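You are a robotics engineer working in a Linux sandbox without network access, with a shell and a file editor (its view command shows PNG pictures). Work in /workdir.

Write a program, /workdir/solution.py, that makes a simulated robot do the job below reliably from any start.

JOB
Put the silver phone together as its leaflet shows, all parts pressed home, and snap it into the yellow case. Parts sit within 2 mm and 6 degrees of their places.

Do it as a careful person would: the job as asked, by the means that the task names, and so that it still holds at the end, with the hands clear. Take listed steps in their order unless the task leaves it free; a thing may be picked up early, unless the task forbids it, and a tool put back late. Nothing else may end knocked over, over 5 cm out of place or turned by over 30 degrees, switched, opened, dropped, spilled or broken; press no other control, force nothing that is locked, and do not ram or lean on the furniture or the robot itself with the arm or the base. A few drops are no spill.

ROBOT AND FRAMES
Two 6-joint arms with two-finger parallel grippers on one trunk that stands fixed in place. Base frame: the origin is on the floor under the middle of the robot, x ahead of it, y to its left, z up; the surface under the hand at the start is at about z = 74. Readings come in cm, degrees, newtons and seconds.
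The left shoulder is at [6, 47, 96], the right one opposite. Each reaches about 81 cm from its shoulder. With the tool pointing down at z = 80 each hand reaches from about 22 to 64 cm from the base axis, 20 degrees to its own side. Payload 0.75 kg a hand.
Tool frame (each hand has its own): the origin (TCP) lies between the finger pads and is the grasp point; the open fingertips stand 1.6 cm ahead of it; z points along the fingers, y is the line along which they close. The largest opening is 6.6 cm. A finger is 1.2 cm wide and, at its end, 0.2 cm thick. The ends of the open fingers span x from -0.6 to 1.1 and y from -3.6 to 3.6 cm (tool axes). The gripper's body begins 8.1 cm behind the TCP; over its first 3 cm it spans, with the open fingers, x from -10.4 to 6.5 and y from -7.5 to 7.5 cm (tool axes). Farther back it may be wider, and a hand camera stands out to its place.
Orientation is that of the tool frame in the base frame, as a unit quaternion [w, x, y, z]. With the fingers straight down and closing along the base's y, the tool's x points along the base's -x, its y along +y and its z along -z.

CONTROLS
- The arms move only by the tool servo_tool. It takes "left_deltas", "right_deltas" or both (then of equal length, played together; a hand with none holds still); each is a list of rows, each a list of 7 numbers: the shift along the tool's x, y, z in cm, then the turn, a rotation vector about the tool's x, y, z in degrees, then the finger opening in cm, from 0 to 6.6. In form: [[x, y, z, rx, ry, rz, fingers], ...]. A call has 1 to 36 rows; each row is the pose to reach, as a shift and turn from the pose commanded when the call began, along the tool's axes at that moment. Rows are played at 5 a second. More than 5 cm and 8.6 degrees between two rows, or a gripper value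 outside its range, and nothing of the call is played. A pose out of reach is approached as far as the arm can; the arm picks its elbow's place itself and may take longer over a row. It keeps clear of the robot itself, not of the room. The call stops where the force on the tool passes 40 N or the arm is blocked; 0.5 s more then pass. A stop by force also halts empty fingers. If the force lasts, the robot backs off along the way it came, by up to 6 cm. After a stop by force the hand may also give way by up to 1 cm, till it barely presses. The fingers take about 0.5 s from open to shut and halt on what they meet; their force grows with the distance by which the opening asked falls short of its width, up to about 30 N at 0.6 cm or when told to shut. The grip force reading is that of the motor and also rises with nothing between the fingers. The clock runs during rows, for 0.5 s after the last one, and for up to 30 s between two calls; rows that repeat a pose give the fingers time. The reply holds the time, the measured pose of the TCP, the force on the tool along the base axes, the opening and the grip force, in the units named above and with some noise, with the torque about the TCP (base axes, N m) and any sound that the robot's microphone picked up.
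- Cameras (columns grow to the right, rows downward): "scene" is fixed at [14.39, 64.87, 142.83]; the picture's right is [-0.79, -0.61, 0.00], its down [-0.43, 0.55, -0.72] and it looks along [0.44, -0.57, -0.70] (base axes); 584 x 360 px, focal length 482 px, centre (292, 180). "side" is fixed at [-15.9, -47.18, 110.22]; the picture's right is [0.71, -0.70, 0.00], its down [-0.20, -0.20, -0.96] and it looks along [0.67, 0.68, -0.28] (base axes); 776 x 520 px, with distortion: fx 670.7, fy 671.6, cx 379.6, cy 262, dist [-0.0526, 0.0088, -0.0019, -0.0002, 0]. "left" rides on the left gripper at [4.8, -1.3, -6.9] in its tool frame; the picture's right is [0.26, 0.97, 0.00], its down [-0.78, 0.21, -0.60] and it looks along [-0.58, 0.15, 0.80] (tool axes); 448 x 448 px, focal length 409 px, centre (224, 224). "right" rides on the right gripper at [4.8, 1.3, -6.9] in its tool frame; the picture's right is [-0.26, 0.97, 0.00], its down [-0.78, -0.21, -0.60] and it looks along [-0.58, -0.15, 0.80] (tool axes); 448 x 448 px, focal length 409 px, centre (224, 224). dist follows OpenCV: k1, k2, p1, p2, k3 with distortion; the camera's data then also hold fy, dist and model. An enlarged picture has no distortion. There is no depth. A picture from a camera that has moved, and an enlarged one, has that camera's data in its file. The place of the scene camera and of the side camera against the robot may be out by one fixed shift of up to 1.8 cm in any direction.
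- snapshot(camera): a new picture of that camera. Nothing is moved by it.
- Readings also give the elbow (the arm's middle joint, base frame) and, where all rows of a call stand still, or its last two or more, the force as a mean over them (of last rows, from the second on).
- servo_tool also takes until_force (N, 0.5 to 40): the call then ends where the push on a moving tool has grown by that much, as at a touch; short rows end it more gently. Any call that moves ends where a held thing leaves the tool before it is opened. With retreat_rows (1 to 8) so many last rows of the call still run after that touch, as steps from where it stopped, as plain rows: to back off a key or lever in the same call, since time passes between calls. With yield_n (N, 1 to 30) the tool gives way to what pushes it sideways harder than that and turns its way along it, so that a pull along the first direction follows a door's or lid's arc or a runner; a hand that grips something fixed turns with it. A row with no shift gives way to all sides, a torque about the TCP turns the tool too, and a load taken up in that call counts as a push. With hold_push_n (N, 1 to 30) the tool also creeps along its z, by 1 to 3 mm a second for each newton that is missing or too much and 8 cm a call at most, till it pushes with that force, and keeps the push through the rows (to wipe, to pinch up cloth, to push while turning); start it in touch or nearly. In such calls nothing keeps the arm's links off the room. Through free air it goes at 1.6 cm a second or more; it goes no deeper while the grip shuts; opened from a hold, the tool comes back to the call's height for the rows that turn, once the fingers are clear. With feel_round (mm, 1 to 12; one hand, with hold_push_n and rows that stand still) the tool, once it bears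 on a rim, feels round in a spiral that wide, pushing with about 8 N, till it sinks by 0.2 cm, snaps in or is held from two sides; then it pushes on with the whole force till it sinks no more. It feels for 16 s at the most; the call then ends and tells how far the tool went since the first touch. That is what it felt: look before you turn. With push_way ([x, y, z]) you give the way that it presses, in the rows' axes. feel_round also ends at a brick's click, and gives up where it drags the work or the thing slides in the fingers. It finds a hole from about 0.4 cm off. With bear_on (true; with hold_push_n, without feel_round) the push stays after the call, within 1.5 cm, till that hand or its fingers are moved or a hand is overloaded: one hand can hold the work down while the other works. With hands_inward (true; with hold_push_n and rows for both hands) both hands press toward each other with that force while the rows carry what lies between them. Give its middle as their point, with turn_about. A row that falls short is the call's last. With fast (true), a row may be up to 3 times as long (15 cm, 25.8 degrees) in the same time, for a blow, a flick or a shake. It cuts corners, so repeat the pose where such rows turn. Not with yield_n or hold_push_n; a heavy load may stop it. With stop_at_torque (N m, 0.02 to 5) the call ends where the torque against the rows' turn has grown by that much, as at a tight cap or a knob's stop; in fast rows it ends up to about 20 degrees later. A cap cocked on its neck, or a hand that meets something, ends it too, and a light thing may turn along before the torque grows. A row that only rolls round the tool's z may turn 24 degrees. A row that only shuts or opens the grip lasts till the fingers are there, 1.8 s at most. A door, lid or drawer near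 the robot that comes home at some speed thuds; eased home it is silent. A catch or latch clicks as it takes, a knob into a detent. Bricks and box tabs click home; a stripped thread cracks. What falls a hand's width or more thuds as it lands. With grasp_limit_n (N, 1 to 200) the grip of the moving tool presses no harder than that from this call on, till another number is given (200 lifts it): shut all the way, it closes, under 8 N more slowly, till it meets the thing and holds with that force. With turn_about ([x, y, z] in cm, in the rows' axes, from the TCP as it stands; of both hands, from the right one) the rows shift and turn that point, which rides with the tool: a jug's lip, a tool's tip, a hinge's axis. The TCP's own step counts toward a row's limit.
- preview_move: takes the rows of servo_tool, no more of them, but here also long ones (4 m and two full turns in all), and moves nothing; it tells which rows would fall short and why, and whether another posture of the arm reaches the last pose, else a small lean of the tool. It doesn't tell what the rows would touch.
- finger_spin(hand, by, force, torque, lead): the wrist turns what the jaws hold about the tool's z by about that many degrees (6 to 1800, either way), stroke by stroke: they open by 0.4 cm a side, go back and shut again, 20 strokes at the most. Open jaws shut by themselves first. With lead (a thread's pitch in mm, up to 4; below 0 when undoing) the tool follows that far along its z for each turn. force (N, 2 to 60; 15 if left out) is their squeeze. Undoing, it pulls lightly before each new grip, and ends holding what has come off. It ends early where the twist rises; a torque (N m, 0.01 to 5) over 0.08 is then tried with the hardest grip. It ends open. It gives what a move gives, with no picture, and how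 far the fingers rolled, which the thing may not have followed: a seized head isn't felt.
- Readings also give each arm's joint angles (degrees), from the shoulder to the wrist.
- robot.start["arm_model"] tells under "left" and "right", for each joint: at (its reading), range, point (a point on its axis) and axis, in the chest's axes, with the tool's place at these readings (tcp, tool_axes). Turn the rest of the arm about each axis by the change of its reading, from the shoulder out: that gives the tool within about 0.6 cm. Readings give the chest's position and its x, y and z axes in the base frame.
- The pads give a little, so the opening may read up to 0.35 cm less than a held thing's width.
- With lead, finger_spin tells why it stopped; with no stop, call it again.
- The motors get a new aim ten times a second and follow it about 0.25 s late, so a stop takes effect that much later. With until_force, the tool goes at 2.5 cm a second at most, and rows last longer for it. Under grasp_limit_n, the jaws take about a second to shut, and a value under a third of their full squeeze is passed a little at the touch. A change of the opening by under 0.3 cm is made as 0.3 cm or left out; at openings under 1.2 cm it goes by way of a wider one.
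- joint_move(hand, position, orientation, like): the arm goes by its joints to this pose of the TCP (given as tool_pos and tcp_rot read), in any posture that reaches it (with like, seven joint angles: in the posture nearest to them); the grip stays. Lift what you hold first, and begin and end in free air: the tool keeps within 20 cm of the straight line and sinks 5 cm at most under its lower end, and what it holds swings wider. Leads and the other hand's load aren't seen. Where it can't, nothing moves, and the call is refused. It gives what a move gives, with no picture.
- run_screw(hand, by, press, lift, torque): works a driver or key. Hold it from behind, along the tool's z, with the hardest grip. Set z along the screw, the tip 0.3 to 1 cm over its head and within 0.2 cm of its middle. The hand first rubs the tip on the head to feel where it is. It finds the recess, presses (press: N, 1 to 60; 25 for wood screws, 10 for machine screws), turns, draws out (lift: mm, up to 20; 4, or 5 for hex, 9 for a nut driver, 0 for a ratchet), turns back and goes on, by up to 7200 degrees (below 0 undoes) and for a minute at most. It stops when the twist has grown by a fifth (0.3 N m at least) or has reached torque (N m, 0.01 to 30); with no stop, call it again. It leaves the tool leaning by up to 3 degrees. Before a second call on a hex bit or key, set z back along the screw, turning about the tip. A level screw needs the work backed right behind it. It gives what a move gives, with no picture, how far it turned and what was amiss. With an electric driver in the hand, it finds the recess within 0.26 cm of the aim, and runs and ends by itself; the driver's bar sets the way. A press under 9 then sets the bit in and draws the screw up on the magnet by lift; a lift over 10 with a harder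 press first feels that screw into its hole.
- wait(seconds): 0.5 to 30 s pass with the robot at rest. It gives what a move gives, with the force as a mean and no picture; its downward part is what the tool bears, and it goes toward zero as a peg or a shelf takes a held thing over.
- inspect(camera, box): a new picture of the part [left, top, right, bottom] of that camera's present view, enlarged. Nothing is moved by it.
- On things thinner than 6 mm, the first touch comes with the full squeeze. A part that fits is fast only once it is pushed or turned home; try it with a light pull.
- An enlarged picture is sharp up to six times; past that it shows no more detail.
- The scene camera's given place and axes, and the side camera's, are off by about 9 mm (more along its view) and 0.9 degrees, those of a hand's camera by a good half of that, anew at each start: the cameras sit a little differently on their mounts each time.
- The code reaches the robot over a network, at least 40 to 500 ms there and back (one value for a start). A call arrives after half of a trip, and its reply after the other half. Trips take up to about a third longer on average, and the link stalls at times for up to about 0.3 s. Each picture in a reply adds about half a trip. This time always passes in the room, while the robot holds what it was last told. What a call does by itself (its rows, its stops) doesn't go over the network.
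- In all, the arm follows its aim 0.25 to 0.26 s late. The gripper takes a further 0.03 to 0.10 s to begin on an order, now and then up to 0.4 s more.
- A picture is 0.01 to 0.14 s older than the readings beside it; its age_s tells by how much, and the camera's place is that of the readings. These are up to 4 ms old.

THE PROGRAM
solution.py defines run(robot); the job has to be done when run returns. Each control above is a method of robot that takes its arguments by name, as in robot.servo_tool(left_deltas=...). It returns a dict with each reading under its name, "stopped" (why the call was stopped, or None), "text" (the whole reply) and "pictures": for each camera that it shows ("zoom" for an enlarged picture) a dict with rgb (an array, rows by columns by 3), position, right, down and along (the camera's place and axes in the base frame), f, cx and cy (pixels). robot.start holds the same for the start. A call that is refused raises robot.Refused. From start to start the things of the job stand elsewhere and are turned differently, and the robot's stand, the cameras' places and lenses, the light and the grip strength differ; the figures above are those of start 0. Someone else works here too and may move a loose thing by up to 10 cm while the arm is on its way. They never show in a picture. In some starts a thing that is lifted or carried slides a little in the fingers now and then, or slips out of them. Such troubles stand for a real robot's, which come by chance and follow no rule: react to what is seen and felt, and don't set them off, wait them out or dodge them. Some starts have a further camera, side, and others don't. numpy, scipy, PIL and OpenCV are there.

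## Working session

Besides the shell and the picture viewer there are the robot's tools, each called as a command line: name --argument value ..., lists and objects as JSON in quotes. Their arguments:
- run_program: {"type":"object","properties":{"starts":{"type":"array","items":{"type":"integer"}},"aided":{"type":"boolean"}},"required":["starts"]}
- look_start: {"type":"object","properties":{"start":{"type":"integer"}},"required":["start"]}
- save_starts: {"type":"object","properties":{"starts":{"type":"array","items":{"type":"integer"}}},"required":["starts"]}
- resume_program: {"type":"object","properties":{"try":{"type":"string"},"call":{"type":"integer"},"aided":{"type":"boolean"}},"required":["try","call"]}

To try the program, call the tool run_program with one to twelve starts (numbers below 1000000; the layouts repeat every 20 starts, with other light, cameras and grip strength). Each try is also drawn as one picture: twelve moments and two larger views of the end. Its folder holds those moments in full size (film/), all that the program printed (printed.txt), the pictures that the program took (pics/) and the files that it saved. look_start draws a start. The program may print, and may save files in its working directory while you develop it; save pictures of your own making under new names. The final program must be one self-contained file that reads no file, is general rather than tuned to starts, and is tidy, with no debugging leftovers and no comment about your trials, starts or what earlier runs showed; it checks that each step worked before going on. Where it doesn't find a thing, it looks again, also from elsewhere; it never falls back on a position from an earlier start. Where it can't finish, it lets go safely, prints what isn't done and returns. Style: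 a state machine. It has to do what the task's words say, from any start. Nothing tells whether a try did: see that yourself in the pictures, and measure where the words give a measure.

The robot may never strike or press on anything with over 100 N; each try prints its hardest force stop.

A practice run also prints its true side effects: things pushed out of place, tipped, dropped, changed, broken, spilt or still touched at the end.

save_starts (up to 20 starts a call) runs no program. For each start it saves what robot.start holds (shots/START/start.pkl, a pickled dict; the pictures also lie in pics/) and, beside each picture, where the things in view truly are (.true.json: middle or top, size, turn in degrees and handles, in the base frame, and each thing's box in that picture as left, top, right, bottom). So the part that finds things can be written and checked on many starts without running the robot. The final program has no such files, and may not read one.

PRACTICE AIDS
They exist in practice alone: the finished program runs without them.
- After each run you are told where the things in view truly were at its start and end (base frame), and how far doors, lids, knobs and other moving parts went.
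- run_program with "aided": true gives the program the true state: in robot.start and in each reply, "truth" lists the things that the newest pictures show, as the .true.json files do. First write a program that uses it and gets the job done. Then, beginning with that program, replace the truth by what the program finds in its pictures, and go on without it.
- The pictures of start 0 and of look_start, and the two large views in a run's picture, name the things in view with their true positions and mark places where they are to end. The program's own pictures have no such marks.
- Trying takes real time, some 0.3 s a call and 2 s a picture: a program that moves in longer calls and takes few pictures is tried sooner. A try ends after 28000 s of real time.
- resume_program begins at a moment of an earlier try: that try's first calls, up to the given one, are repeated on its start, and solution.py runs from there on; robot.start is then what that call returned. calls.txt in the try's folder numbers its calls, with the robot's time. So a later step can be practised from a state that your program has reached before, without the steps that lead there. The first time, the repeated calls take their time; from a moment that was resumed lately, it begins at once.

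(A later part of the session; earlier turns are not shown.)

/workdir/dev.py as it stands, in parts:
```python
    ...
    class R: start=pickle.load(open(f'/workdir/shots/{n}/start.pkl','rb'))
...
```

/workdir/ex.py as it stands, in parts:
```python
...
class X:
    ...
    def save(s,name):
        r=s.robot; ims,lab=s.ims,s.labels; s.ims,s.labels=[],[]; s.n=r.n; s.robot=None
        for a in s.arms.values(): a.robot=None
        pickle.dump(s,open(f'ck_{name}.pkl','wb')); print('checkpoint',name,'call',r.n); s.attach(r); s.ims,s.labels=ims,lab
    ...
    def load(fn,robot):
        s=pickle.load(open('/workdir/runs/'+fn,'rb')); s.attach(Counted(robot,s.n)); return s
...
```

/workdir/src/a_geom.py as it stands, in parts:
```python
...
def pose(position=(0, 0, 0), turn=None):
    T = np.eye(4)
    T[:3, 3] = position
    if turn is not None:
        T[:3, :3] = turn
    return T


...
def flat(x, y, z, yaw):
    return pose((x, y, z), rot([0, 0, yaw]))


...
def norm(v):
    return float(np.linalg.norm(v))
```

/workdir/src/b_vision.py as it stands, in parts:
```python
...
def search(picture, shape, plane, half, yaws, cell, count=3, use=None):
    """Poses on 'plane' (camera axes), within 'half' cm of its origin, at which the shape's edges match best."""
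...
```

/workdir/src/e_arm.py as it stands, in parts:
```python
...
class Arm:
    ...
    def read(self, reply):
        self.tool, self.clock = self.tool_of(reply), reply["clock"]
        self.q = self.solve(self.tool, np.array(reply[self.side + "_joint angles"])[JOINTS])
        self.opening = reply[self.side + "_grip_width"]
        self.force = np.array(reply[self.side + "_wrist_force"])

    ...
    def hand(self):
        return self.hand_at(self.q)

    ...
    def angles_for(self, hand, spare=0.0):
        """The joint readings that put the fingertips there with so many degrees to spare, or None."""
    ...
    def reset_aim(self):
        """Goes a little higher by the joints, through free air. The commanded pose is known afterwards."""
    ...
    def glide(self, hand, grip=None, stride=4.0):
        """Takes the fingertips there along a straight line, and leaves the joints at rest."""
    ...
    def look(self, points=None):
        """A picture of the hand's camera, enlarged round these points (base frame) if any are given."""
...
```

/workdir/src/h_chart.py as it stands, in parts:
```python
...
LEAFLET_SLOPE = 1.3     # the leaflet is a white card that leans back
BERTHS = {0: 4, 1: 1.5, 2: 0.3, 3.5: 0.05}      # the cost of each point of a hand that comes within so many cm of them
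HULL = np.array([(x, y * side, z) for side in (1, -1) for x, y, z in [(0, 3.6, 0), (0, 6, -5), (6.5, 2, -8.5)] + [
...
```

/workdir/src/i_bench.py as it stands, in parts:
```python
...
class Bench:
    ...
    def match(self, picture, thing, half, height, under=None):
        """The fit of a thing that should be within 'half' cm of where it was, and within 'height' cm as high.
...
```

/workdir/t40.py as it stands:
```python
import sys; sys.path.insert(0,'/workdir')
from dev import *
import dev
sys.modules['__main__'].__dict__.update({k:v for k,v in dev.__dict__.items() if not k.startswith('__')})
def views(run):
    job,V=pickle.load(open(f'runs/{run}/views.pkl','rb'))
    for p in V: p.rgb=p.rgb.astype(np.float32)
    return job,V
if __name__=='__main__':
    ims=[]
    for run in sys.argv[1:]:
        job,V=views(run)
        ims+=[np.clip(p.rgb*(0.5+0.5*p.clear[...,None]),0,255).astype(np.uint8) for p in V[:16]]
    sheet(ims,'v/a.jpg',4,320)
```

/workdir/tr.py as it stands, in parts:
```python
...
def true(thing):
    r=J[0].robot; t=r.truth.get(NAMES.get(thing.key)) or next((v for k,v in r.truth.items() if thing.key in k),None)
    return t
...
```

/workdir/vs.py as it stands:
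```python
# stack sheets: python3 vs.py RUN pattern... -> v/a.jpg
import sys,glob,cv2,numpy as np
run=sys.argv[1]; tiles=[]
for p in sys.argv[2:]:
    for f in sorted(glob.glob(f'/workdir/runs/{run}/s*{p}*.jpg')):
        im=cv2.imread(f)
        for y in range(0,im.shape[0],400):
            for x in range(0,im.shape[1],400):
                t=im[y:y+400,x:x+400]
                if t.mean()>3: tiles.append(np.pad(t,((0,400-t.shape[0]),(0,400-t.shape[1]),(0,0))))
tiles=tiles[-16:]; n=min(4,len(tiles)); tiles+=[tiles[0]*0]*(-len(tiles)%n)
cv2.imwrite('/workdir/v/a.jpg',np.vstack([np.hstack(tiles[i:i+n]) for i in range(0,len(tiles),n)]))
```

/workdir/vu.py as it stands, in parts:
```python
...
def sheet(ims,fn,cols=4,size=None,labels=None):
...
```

View /workdir/v/a.png

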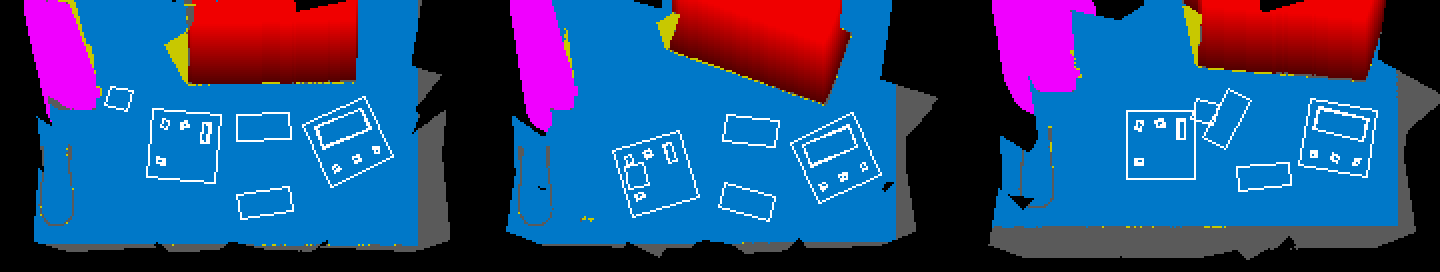

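```bash
cd /workdir && sed -i 's/^BERTHS = {0: 4, 1: 1.5, 2: 0.3, 3.5: 0.05}/BERTHS = {0: 4, 1: 2, 2: 0.8, 3.5: 0.12}/' src/h_chart.py && cat > t45.py <<'E'
from t40 import *
job,V=views('055_start49'); b=job.bench; L,R=b.arms
print(L.limits.T, L.home, R.home)
def facing(p,az,el,roll):
    z=np.array([np.cos(np.radians(az))*np.cos(np.radians(el)),np.sin(np.radians(az))*np.cos(np.radians(el)),np.sin(np.radians(el))])
    x=np.array([0,0,1.])-z*z[2]; x/=norm(x)
    return pose(p,np.c_[x,np.cross(z,x),z])@flat(0,0,0,roll)
for p in [(35,0,86),(42,0,86),(48,0,86),(42,0,95)]:
  for arm,az in ((L,-90),(R,90)):
    for el in (0,-20):
      print(p,arm.side,el,[ (r,None if (q:=arm.angles_for(facing(p,az,el,r),5)) is None else q.round().astype(int).tolist()) for r in (0,90,180,270)])
E
python3 t45.py
```

```text
[[-175. -104.    2. -175. -105. -175.]
 [ 175.   70.  178.  175.  126.  175.]] [55.01 31.58 59.56  0.19 89.66 54.88] [ 29.94  -6.15 111.07   0.02  75.61  29.83]
(35, 0, 86) left 0 [(0, [42, 46, 108, 127, 74, 17]), (90, [41, 46, 108, 126, 73, -72]), (180, [42, 45, 109, 127, 73, -162]), (270, [42, 45, 109, 128, 73, 107])]
(35, 0, 86) left -20 [(0, [43, 35, 109, 114, 50, 31]), (90, [43, 35, 108, 112, 50, -57]), (180, [43, 34, 109, 112, 49, -147]), (270, [44, 34, 110, 114, 49, 121])]
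(35, 0, 86) right 0 [(0, [42, 46, 109, 128, 72, 17]), (90, [42, 45, 109, 128, 72, 107]), (180, [42, 45, 109, 128, 72, -162]), (270, [41, 45, 108, 128, 72, -72])]
(35, 0, 86) right -20 [(0, [43, 34, 110, 115, 48, 32]), (90, [43, 34, 110, 115, 48, 122]), (180, [43, 34, 109, 113, 48, -147]), (270, [43, 34, 109, 113, 48, -57])]
(42, 0, 86) left 0 [(0, [36, 51, 94, 119, 71, 26]), (90, [35, 51, 93, 118, 71, -63]), (180, [36, 50, 94, 119, 70, -153]), (270, [36, 50, 95, 120, 71, 116])]
(42, 0, 86) left -20 [(0, [37, 41, 95, 102, 51, 42]), (90, [37, 41, 94, 100, 51, -46]), (180, [37, 40, 95, 101, 50, -136]), (270, [37, 40, 96, 102, 50, 133])]
(42, 0, 86) right 0 [(0, [36, 51, 94, 120, 70, 27]), (90, [36, 50, 95, 120, 69, 117]), (180, [36, 50, 95, 120, 69, -152]), (270, [35, 51, 94, 119, 69, -62])]
(42, 0, 86) right -20 [(0, [37, 41, 96, 103, 49, 43]), (90, [37, 40, 96, 103, 49, 133]), (180, [37, 40, 95, 102, 49, -136]), (270, [37, 41, 95, 102, 49, -46])]
(48, 0, 86) left 0 [(0, [32, 57, 79, 113, 69, 36]), (90, [31, 57, 78, 112, 69, -53]), (180, [32, 56, 79, 112, 69, -143]), (270, [32, 56, 80, 113, 69, 126])]
(48, 0, 86) left -20 [(0, [33, 48, 80, 92, 53, 53]), (90, [33, 48, 79, 91, 53, -35]), (180, [33, 47, 80, 91, 52, -125]), (270, [33, 47, 81, 93, 52, 143])]
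(48, 0, 86) right 0 [(0, [32, 57, 79, 114, 68, 36]), (90, [32, 56, 80, 114, 68, 126]), (180, [32, 56, 79, 113, 68, -143]), (270, [31, 57, 78, 113, 68, -53])]
(48, 0, 86) right -20 [(0, [33, 48, 81, 93, 51, 53]), (90, [33, 47, 81, 93, 51, 144]), (180, [33, 47, 80, 92, 51, -125]), (270, [33, 48, 79, 92, 51, -35])]
(42, 0, 95) left 0 [(0, [36, 38, 97, 116, 66, 35]), (90, [35, 38, 96, 115, 66, -53]), (180, [36, 37, 97, 115, 66, -143]), (270, [36, 37, 98, 116, 66, 126])]
(42, 0, 95) left -20 [(0, [37, 30, 94, 92, 49, 58]), (90, [37, 30, 93, 91, 50, -31]), (180, [37, 30, 93, 90, 49, -120]), (270, [37, 29, 95, 92, 49, 148])]
(42, 0, 95) right 0 [(0, [36, 38, 98, 117, 65, 36]), (90, [36, 37, 98, 117, 65, 126]), (180, [36, 37, 98, 116, 65, -143]), (270, [35, 38, 97, 116, 65, -53])]
(42, 0, 95) right -20 [(0, [37, 30, 95, 93, 48, 58]), (90, [37, 29, 95, 92, 47, 149]), (180, [37, 29, 94, 91, 48, -120]), (270, [37, 30, 94, 92, 48, -31])]
```

```bash
cd /workdir && cat > solution.py <<'E'
import sys; sys.path.insert(0,'/workdir')
from dev import *
def facing(p,az,el,roll):
    z=np.array([np.cos(np.radians(az))*np.cos(np.radians(el)),np.sin(np.radians(az))*np.cos(np.radians(el)),np.sin(np.radians(el))])
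    x=np.array([0,0,1.])-z*z[2]; x/=norm(x)
    return pose(p,np.c_[x,np.cross(z,x),z])@flat(0,0,0,roll)
def run(robot):
    L,R=[Arm(robot,s) for s in ('left','right')]
    for a in (L,R): a.reset_aim(); a.glide(a.berth)
    L.glide(facing((38,8,92),-90,0,180),1.5); R.glide(facing((38,-8,92),90,0,90),3.0)
    L.glide(facing((38,0,88),-90,0,180)); R.glide(facing((38,-8,88),90,0,90))
    print('L',L.hand[:3,3],L.q.round(),'R',R.hand[:3,3],R.q.round())
    ims=[R.look().rgb.astype(np.uint8),L.look().rgb.astype(np.uint8)]
    r=robot.preview_move(right_deltas=[[0,0,z,0,0,0,3.0] for z in (2,4,5,6,7,7.5,8,8.5,9)])
    print(r['text'][:900])
    for y in (-5,-3,-2,-1,0,0.5,1):
        try: R.glide(facing((38,y,88),90,0,90),stride=1); print(y,R.hand[:3,3],R.force)
        except Trouble as e: print(y,'TROUBLE',e,R.hand[:3,3]); break
    ims+=[R.look().rgb.astype(np.uint8),np.asarray(robot.snapshot(camera='scene')['pictures']['scene']['rgb'])]
    sheet(ims,'x.jpg',4,400)
E
```

```text
(no output)
```

run_program --starts '[45]' --aided true

```text
start 45: the program ran to its end; ended at 39 s after 22 calls; force stops 0; side effects: none; picture: runs/056_start45/film.png
truly, at the start (base frame, cm): yellow phone case middle [56.6, -5.9, 74.4], turned -89.0 degrees; earpiece speaker middle [46.4, 24.8, 75.5], turned -7.0 degrees; square loudspeaker middle [48.2, -24.3, 75.5], turned -120.0 degrees; vibration motor middle [46.5, -29.5, 75.5], turned -28.0 degrees; silver phone frame middle [43.5, -5.2, 74.3], turned -110.0 degrees; green logic board middle [53.1, 13.4, 75.4], turned -97.0 degrees; steel shield lid middle [55.2, 18.7, 75.4], turned -83.0 degrees; camera module middle [55.4, 23.7, 75.5], turned -106.0 degrees; blue charging board middle [50.0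, -19.1, 75.5], turned -100.0 degrees; slim red battery middle [36.1, 11.1, 74.2], turned -158.0 degrees; black touch screen middle [56.3, -26.9, 75.4], turned -111.0 degrees; square parts board middle [53.0, -25.8, 74.6], turned -108.0 degrees; square parts board middle [49.9, 18.9, 74.6], turned -97.0 degrees; blue silicone pad middle [47.0, -63.8, 75.4], turned -88.0 degrees; open red phone middle [55.2, -63.8, 75.6], turned -93.0 degrees; long parts board middle [59.3, -63.8, 74.6], turned -90.0 degrees
truly, at the end (base frame, cm): yellow phone case middle [56.6, -5.9, 74.4], turned -89.0 degrees; earpiece speaker middle [46.4, 24.8, 75.5], turned -7.0 degrees; square loudspeaker middle [48.2, -24.3, 75.5], turned -120.0 degrees; vibration motor middle [46.5, -29.5, 75.5], turned -28.0 degrees; silver phone frame middle [43.5, -5.2, 74.3], turned -110.0 degrees; green logic board middle [53.1, 13.4, 75.4], turned -97.0 degrees; steel shield lid middle [55.2, 18.7, 75.4], turned -83.0 degrees; camera module middle [55.4, 23.7, 75.5], turned -106.0 degrees; blue charging board middle [50.0, -19.1, 75.5], turned -100.0 degrees; slim red battery middle [36.1, 11.1, 74.2], turned -158.0 degrees; black touch screen middle [56.3, -26.9, 75.4], turned -111.0 degrees; square parts board middle [49.9, 18.9, 74.6], turned -97.0 degrees; square parts board middle [53.0, -25.8, 74.6], turned -108.0 degrees; smartphone leaflet middle [78.3, -10.4, 87.3], turned -96.0 degrees; green plug middle [52.2, 42.1, 74.5], turned -90.0 degrees
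L [37.98 -0.02 87.95] [  39.   43.  105.  124.   70. -154.] R [38.04 -8.06 87.95] [ 29.  39. 116. 117.  78. 111.]
every row is in reach
-5 [37.92 -4.99 87.81] [-1.9 -0.8  0.8]
-3 [37.88 -3.07 87.87] [-1.5 -2.1 -0.2]
-2 [37.87 -2.06 87.69] [-4.  -1.8 -0.2]
-1 [37.82 -1.01 87.78] [-2.  -0.6  1.1]
0 [37.9  -0.06 87.8 ] [-2.8 -2.6  0.9]
0.5 [37.95  0.43 87.79] [-0.5 -0.8 -0.9]
1 [37.97  0.92 87.86] [-1.4 -1.4  0.5]
```

View /workdir/runs/056_start45/x.jpg

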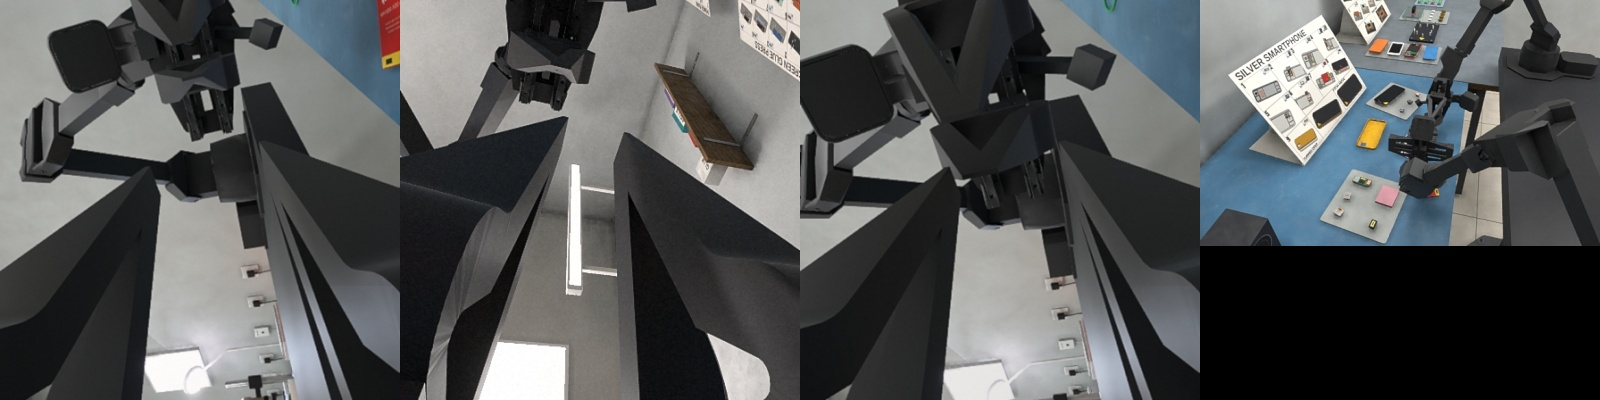

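```bash
cd /workdir && grep -n -B14 "TROUBLE the fingers missed the shield" runs/053_start3/log.txt | cut -c1-210; grep -h "plan \(shield\|charger\|logic\)" runs/04[5-9]_*/log.txt runs/05[0-3]_*/log.txt | awk '{print $2,$(NF-7),$(NF-6),$(NF-5),$(NF-4)}' | grep -v "bite 0.29 cost [0-2]" | sort | uniq -c | sort -k2,2 | head -40
```

```text
52-  [122] bear 14.0 [-0.07  0.13  0.01] low -0.05 [ 2.  -3.6 20.4]
53-[123] t=173 CHECK logic
54-  [125] see frame s0.96 v0.90 (29.04,-2.08,74.03) yaw -90.3 tilt 0.1 moved [ 0.02  0.01  0.01  0.04 -0.1   0.02] true [28.6, -1.7] z[74.0, 74.6] yaw -90.0 tilt 0
55-  [125] see logic s0.90 v1.00 (29.06,0.79,74.09) yaw -89.8 tilt 1.0 moved [ 0.03  0.01 -0.07  0.94  0.47  0.42] true [28.7, 1.2] z[74.1, 74.4] yaw -90.0 tilt 0
56-  LIE logic [ 0.03  0.01 -0.04  0.94  0.47  0.42] true tilt 0
57-[125] t=175 NEXT_STEP logic
58-[125] t=175 CHOOSE shield
59-  plan shield left turn 0 at [0.35 0.   0.13] lean 0 room 1.4 bite 0.25 cost 4.09 seat cpu 0.1
60-[125] t=175 GRASP shield
61-  [127] see shield s0.82 v1.00 (44.32,19.35,75.31) yaw -59.8 tilt 0.1 moved [-0.21 -0.01  0.02 -0.1  -0.03 -0.12] true [43.9, 19.6] z[75.3, 75.4] yaw -60.0 tilt 0
62-  [129] see shield s0.86 v1.00 (44.31,19.34,75.29) yaw -59.7 tilt 0.4 moved [-0.04 -0.01 -0.01 -0.    0.26  0.08] true [43.9, 19.6] z[75.3, 75.4] yaw -60.0 tilt 0
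63-  [129] ease 0 calls [-0.07 -0.   -0.02 -0.27] -> [-0.07 -0.   -0.02 -0.27] -0.016017859393912204
64-  [131] ease 1 calls [-0.11 -0.11 -0.02  0.06] -> [-0.05 -0.03 -0.02  0.06] -0.015795187157252144
65-  [132] follow shield s0.90 v1.00 [0.   0.01 0.01 0.03 0.22 0.02]
66:  TROUBLE the fingers missed the shield lid
      1 charger -0.07] lean 12 cost
      2 charger 1.4 bite 0.28 cost
      4 charger -0.19] lean 0 cost
     21 charger 1.4 bite 0.29 cost
      1 logic -0.13] lean -12 cost
      1 logic 1.4 bite 0.18 cost
      1 logic site (28.50,-4.00,74.00) yaw -107.7
      5 logic -0.19] lean 0 cost
     12 logic 1.4 bite 0.13 cost
     17 logic 1.4 bite 0.29 cost
      1 shield -0.08] lean 0 cost
      2 shield -0.13] lean -12 cost
      2 shield 1.4 bite 0.18 cost
      3 shield 1.4 bite 0.25 cost
      4 shield -0.19] lean 0 cost
     20 shield 1.4 bite 0.29 cost
```

```bash
cd /workdir && python3 - <<'E'
import glob,re
for d in sorted(glob.glob('runs/04[0-9]_*')+glob.glob('runs/05[0-3]_*')):
    try: L=open(d+'/log.txt').read().split('\n')
    except: continue
    plan=''
    for i,l in enumerate(L):
        m=re.match(r'\[(\d+)\] t=\d+ (\w+) (\w+)',l)
        if m: st=m[2]
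        if l.startswith('  plan'): plan=l
        if 'TROUBLE' in l and ('left the tool' in l or 'slipped' in l or 'missed' in l or "made out" in l):
            key=plan.split()[1]
            nxt=next((x for x in L[i:] if f'see {key}' in x),'')
            print(d[5:],st,key,re.search(r'bite \S+',plan) and re.search(r'bite \S+',plan)[0],l[10:30] if 'left the' not in l else 'left tool','|',nxt.split('true')[-1][:60])
E
grep -h "plan \(shield\|charger\|logic\)" runs/04[5-9]_*/log.txt runs/05[0-3]_*/log.txt | grep -P "at \[[^\]]* 0\.\d+ *\]" | cut -c1-110
```

```text
040_start1 GRASP shield None left tool |  [53.9, 25.5] z[75.3, 75.4] yaw -74.0 tilt 0
040_start1 GRASP shield None left tool |  [53.5, 26.2] z[75.3, 75.4] yaw -79.0 tilt 0
040_start11 GRASP charger None left tool |  [32.5, -6.5] z[75.3, 75.7] yaw -85.0 tilt 0
040_start3 GRASP shield None left tool |  [43.8, 19.8] z[75.3, 75.4] yaw -60.0 tilt 0
040_start3 GRASP shield None left tool |  [43.7, 19.8] z[75.3, 75.4] yaw -59.0 tilt 0
040_start3 GRASP shield None left tool | 
047_start4 LOWER earpiece None left tool |  [33.8, 0.2] z[74.4, 75.1] yaw -130.0 tilt 7
047_start6 LOWER earpiece None left tool |  [31.6, 6.0] z[74.1, 75.1] yaw -67.0 tilt 20
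047_start6 GRASP earpiece None the fingers missed t |  [33.7, 5.5] z[74.1, 75.0] yaw -57.0 tilt 17
048_start12 GRASP shield bite 0.29 left tool |  [38.1, 27.9] z[75.3, 75.4] yaw -97.0 tilt 0
048_start12 GRASP earpiece bite 0.08 the fingers missed t | 
048_start3 LOWER frame bite 0.43 left tool |  [31.6, -6.9] z[74.0, 74.6] yaw -82.0 tilt 0
048_start3 GRASP earpiece bite 0.08 left tool |  [26.4, 4.5] z[74.1, 74.7] yaw -84.0 tilt 8
048_start3 GRASP earpiece bite 0.08 left tool |  [26.1, 4.4] z[74.1, 74.7] yaw -84.0 tilt 8
048_start3 LOWER earpiece bite 0.09 left tool | 
048_start5 GRASP motor bite 0.03 the fingers missed t |  [31.5, -6.3] z[74.1, 74.7] yaw -93.0 tilt 9
048_start5 GRASP motor bite 0.05 the fingers missed t | 
049_start1 LOWER speaker bite 0.29 left tool |  [29.7, 1.6] z[74.1, 74.5] yaw -169.0 tilt 0
049_start1 LOWER screen bite 0.29 left tool |  [30.9, 3.2] z[74.7, 75.0] yaw -96.0 tilt 0
049_start13 LOWER logic bite 0.13 left tool |  [20.3, -1.9] z[74.3, 75.1] yaw -82.0 tilt 6
049_start6 LOWER battery bite 0.24 left tool |  [50.3, 4.7] z[74.1, 76.0] yaw 113.0 tilt 12
049_start6 LOWER frame bite 0.43 the phone can't be m | 
049_start6 LOWER frame bite 0.43 the phone can't be m | 
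049_start6 LOWER frame bite 0.43 the phone can't be m | 
049_start6 LOWER frame bite 0.43 the phone can't be m | 
049_start6 LOWER frame bite 0.43 the phone can't be m | 
049_start6 LOWER frame bite 0.43 the phone can't be m | 
049_start6 LOWER frame bite 0.43 the phone can't be m | 
049_start6 LOWER frame bite 0.43 the phone can't be m | 
049_start6 LOWER frame bite 0.43 the phone can't be m | 
049_start6 LOWER frame bite 0.43 the phone can't be m | 
049_start6 LOWER frame bite 0.43 the phone can't be m | 
049_start6 LOWER frame bite 0.43 the phone can't be m | 
050_start6 GRASP case bite 0.42 left tool |  [52.8, 4.6] z[74.0, 74.9] yaw -93.0 tilt 0
053_start14 GRASP motor bite 0.15 left tool |  [40.0, -27.0] z[75.3, 75.7] yaw 9.0 tilt 0
053_start15 LOWER earpiece bite 0.29 left tool |  [27.0, 9.7] z[74.0, 74.4] yaw -67.0 tilt 0
053_start15 LOWER charger bite 0.29 left tool | 
053_start19 LOWER motor bite 0.29 left tool |  [28.8, -6.8] z[74.2, 75.1] yaw -109.0 tilt 16
053_start24 LOWER charger bite 0.29 left tool |  [34.5, -7.3] z[74.2, 74.6] yaw -61.0 tilt 0
053_start3 GRASP shield bite 0.25 the fingers missed t |  [43.9, 19.6] z[75.3, 75.4] yaw -60.0 tilt 0
053_start3 GRASP frame bite 0.43 the fingers missed t |  [38.6, -12.5] z[74.3, 74.9] yaw -23.0 tilt 0
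  plan logic right turn -90 at [0.   1.55 0.32] lean -35 room 1.4 bite 0.13 cost 12.78 seat cpu 0.1
  plan logic right turn -90 at [0.   1.55 0.32] lean -35 room 1.4 bite 0.13 cost 12.78 seat cpu 2.8
  plan logic right turn -90 at [0.   1.55 0.32] lean -35 room 1.4 bite 0.13 cost 12.78 seat cpu 17.1
  plan logic right turn -90 at [0.   1.55 0.32] lean -35 room 1.4 bite 0.13 cost 12.78 seat cpu 17.3
  plan logic right turn -90 at [0.   1.55 0.32] lean -35 room 1.4 bite 0.13 cost 12.78 seat cpu 17.6
  plan logic right turn -90 at [0.   1.55 0.32] lean -35 room 1.4 bite 0.13 cost 12.78 seat cpu 17.1
  plan logic right turn -90 at [0.   1.55 0.32] lean -35 room 1.4 bite 0.13 cost 12.78 seat cpu 16.6
  plan logic right turn -90 at [0.   1.55 0.32] lean -35 room 1.4 bite 0.13 cost 12.78 seat cpu 16.8
  plan logic right turn -90 at [0.   1.55 0.32] lean -35 room 1.4 bite 0.13 cost 12.78 seat cpu 16.8
  plan logic right turn -90 at [0.   1.55 0.32] lean -35 room 1.4 bite 0.13 cost 12.78 seat cpu 16.2
  plan logic right turn -90 at [0.   1.55 0.32] lean -35 room 1.4 bite 0.13 cost 12.78 seat cpu 15.8
  plan logic right turn -90 at [0.   1.55 0.32] lean -35 room 1.4 bite 0.13 cost 12.78 seat cpu 0.0
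  plan charger right turn 0 at [0.35 0.   0.12] lean 0 room 1.4 bite 0.28 cost 3.30 seat cpu 0.1
  plan logic right turn 90 at [0.   1.55 0.11] lean 0 room 1.4 bite 0.18 cost 7.20 seat cpu 0.1
  plan shield left turn 0 at [0.35 0.   0.13] lean 0 room 1.4 bite 0.25 cost 4.04 seat cpu 0.1
  plan shield left turn 0 at [0.35 0.   0.13] lean 0 room 1.4 bite 0.25 cost 4.04 seat cpu 0.1
  plan shield left turn 0 at [0.35 0.   0.13] lean 0 room 1.4 bite 0.25 cost 4.09 seat cpu 0.1
  plan charger right turn 0 at [0.35 0.   0.12] lean 0 room 1.4 bite 0.28 cost 3.30 seat cpu 0.1
```

```bash
cd /workdir && grep -A14 -P "plan (charger|logic|shield) .* at \[(0.35 0.   0.1[23]|0.   1.55 0.11)\]" runs/04[5-9]_*/log.txt runs/05[0-3]_*/log.txt | grep "plan\|held\|TROUBLE" | cut -c1-200
```

```text
runs/049_start7/log.txt:  plan charger right turn 0 at [0.35 0.   0.12] lean 0 room 1.4 bite 0.28 cost 3.30 seat cpu 0.1
runs/049_start7/log.txt-  [280] held s0.87 v0.64 moved [-0.    0.12  0.09 -5.13  1.61  1.64] opening 1.12 (40.14,-17.67,77.74) yaw -88.1 tilt 5.5 true [40.7, -17.8] z[77.6, 78.3] yaw -89.0 tilt 10
runs/049_start7/log.txt-  [284] held s0.78 v0.64 moved [ 0.05 -0.02 -0.04 -3.29 -4.75 -1.29] opening 1.12 (31.83,-6.06,77.56) yaw -87.6 tilt 6.0 true [32.3, -6.2] z[77.5, 78.0] yaw -88.0 tilt 4
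runs/049_start7/log.txt-  [287] held s0.77 v0.62 moved [-0.03  0.    0.02  0.12  4.1   0.21] opening 1.12 (31.93,-6.01,74.54) yaw -86.1 tilt 3.9 true [32.4, -6.1] z[74.5, 75.0] yaw -86.0 tilt 5
runs/052_start13/log.txt:  plan logic right turn 90 at [0.   1.55 0.11] lean 0 room 1.4 bite 0.18 cost 7.20 seat cpu 0.1
runs/052_start13/log.txt-  [154] held s0.84 v0.61 moved [ 0.01 -0.02 -0.02 -0.26 -0.16  0.38] opening 1.74 (28.55,-4.21,77.89) yaw -108.3 tilt 1.1 true [28.8, -4.1] z[77.9, 78.2] yaw -108.0 tilt 1
runs/052_start13/log.txt-  [158] held s0.84 v0.61 moved [-0.    0.01 -0.01  0.23  0.51  0.1 ] opening 1.74 (30.74,-10.31,78.28) yaw -74.9 tilt 0.7 true [30.9, -10.3] z[78.3, 78.6] yaw -75.0 tilt 0
runs/052_start13/log.txt-  [161] held s0.87 v0.60 moved [-0.   -0.01  0.04 -0.64 -1.3  -0.09] opening 1.74 (30.79,-10.31,74.54) yaw -74.9 tilt 1.4 true [30.9, -10.3] z[74.5, 74.8] yaw -75.0 tilt 0
runs/053_start15/log.txt:  plan shield left turn 0 at [0.35 0.   0.13] lean 0 room 1.4 bite 0.25 cost 4.04 seat cpu 0.1
runs/053_start15/log.txt-  plan shield left turn 90 at [-0.   -0.   -0.18] lean 0 room 1.4 bite 0.29 cost 0.58 seat cpu 0.1
runs/053_start15/log.txt-  [146] held s0.71 v0.77 moved [ 0.01  0.12 -0.01 -1.19  0.48  0.22] opening 1.84 (36.68,25.50,77.72) yaw -104.0 tilt 0.6 true [36.2, 25.9] z[77.7, 77.8] yaw -104.0 tilt 0
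runs/053_start15/log.txt-  [150] held s0.83 v0.77 moved [-0.01  0.04 -0.07  2.24  1.41  0.29] opening 1.84 (28.82,5.00,77.80) yaw -69.6 tilt 2.9 true [28.6, 5.2] z[77.9, 78.1] yaw -70.0 tilt 1
runs/053_start18/log.txt:  plan shield left turn 0 at [0.35 0.   0.13] lean 0 room 1.4 bite 0.25 cost 4.04 seat cpu 0.1
runs/053_start18/log.txt-  plan shield left turn -90 at [-0.   -0.   -0.18] lean 0 room 1.4 bite 0.29 cost 0.58 seat cpu 0.1
runs/053_start18/log.txt-  [143] held s0.86 v0.72 moved [ 0.02 -0.14 -0.17  0.16  1.   -0.42] opening 1.84 (42.66,22.82,77.55) yaw -109.1 tilt 1.8 true [42.4, 23.2] z[77.7, 77.8] yaw -108.0 tilt 1
runs/053_start18/log.txt-  [147] held s0.83 v0.73 moved [ 0.02 -0.04 -0.09 -1.39 -0.2   0.22] opening 1.84 (30.74,3.32,77.79) yaw -77.7 tilt 1.6 true [30.7, 3.8] z[78.0, 78.2] yaw -77.0 tilt 1
runs/053_start3/log.txt:  plan shield left turn 0 at [0.35 0.   0.13] lean 0 room 1.4 bite 0.25 cost 4.09 seat cpu 0.1
runs/053_start3/log.txt-  TROUBLE the fingers missed the shield lid
runs/053_start3/log.txt-  plan shield left turn 90 at [-0.   -0.   -0.18] lean 0 room 1.4 bite 0.29 cost 1.16 seat cpu 1.1
runs/053_start3/log.txt:  plan charger right turn 0 at [0.35 0.   0.12] lean 0 room 1.4 bite 0.28 cost 3.30 seat cpu 0.1
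runs/053_start3/log.txt-  [289] held s0.89 v0.62 moved [ -0.03   0.07   0.08 -15.56   2.66   0.83] opening 1.1 (40.25,-24.39,77.52) yaw -77.1 tilt 16.3 true [39.8, -23.9] z[77.4, 78.2] yaw -77.0 tilt 
runs/053_start3/log.txt-  TROUBLE the right arm can't reach that far
runs/053_start3/log.txt-  TROUBLE the right arm can't reach that far
```

```bash
cd /workdir && ls runs/053_start3/pics | sed -n '/13[0-4]_/p'; sed -n 130,137p runs/053_start3/calls.txt | cut -c1-200; python3 - <<'E'
from PIL import Image
import glob
fs=[f for f in sorted(glob.glob('/workdir/runs/053_start3/pics/*.png')) if int(f.split('/')[-1][:3]) in (129,132,137,138,139,140,141,142,143,144,145)]
print([f[-16:] for f in fs])
a=[Image.open(f).convert('RGB').resize((420,420)) for f in fs[:4]]
s=Image.new('RGB',(420*len(a),420))
for k,i in enumerate(a): s.paste(i,(k*420,0))
s.save('/workdir/v/a.jpg',quality=90)
E
```

```text
130 181.5 s servo_tool
131 182.9 s servo_tool
132 183.0 s inspect
133 184.7 s servo_tool
134 186.1 s servo_tool
135 187.2 s servo_tool
136 188.8 s servo_tool
137 190.9 s servo_tool
['ics/138_zoom.png', 'ics/141_zoom.png']
```

View /workdir/v/a.jpg

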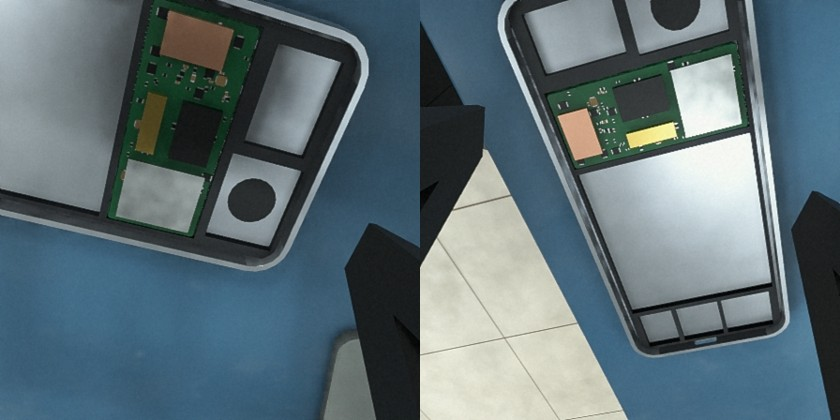

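```bash
cd /workdir && python3 vs.py 053_start3 0125_grasp; ls runs/053_start3 | grep "s01[2-6]"
```

```text
s0123_check_logic.jpg
s0125_grasp_shield.jpg
s0136_choose_shield.jpg
s0139_grasp_shield.jpg
s0153_lower_shield.jpg
s0168_check_shield.jpg
```

View /workdir/v/a.jpg

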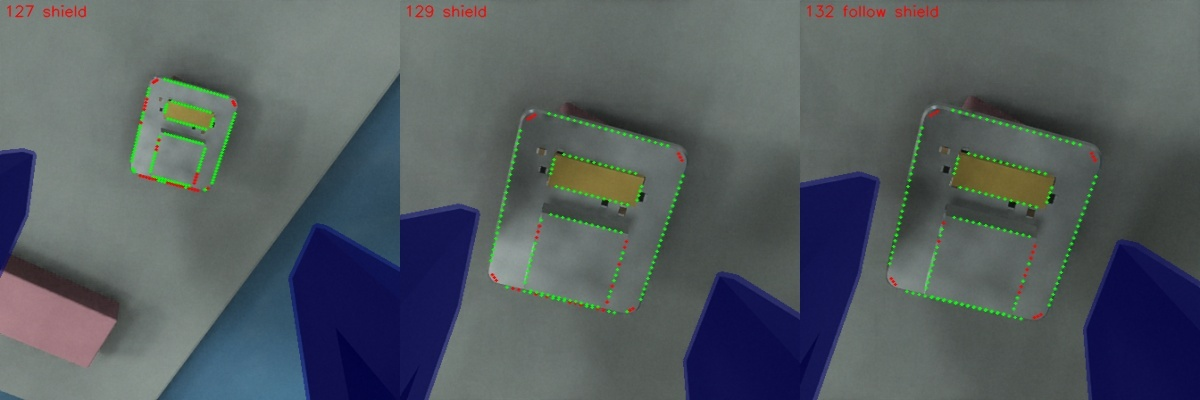

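```bash
cd /workdir && for k in shield charger logic camera; do echo $k: $(grep -h -A8 "PRESS $k" runs/053_*/log.txt | grep bear | sed 's/.*low \(\S*\).*/\1/' | head -14); done; python3 - <<'E'
import json,glob
for f in glob.glob('/workdir/shots/3/pics/*scene.true.json'):
    d=json.load(open(f))
    for t in (d if isinstance(d,list) else d['things']):
        if any(k in t['name'] for k in ('shield','charg','logic')): print(t)
E
grep -n -A12 "TROUBLE the fingers missed the shield" runs/053_start3/log.txt | cut -c1-170 | head -8
```

```text
shield: 0.03 0.05 0.02 0.03 0.01 -0.04 -0.02 -0.01
charger: -0.05 -0.05 -0.03 -0.02 -0.06 -0.08 -0.04
logic: -0.04 0.08 0.09 0.02 -0.02 -0.04 -0.05 0.02
camera: -0.08 0.01 -0.01 0.01 -0.07 -0.05 -0.10 0.01
{'name': 'green logic board', 'centre': [44.1, 13.9, 75.4], 'size': [2.2, 5.0, 0.3], 'yaw': -74.0, 'tilt': 0, 'foot_top_z': [75.3, 75.6], 'box': [339, 146, 358, 153]}
{'name': 'steel shield lid', 'centre': [44.0, 19.6, 75.4], 'size': [1.9, 1.7, 0.1], 'yaw': -60.0, 'tilt': 0, 'foot_top_z': [75.3, 75.4], 'box': [350, 134, 357, 139]}
{'name': 'blue charging board', 'centre': [39.7, -23.9, 75.5], 'size': [1.6, 1.5, 0.4], 'yaw': -78.0, 'tilt': 0, 'foot_top_z': [75.3, 75.7], 'box': [273, 255, 281, 263]}
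66:  TROUBLE the fingers missed the shield lid
67-[134] t=186 BACK_OFF shield
68-[136] t=189 CHOOSE shield
69-  [139] see shield s0.86 v1.00 (44.33,19.33,75.33) yaw -59.1 tilt 2.2 moved [-0.04 -0.05  0.03  1.04  1.55  0.54] true [43.9, 19.6] z[75.3, 75.4] yaw -60.0 tilt 0
70-  plan shield left turn 90 at [-0.   -0.   -0.18] lean 0 room 1.4 bite 0.29 cost 1.16 seat cpu 1.1
71-[139] t=191 GRASP shield
72-  [141] see shield s0.87 v1.00 (44.33,19.33,75.28) yaw -59.8 tilt 0.2 moved [-0.04  0.   -0.02  0.04 -0.19 -0.17] true [43.9, 19.6] z[75.3, 75.4] yaw -60.0 tilt 0
73-  [143] see shield s0.86 v1.00 (44.34,19.35,75.30) yaw -59.7 tilt 0.4 moved [-0.02  0.03  0.01  0.28  0.17 -0.01] true [43.9, 19.6] z[75.3, 75.4] yaw -60.0 tilt 0
```

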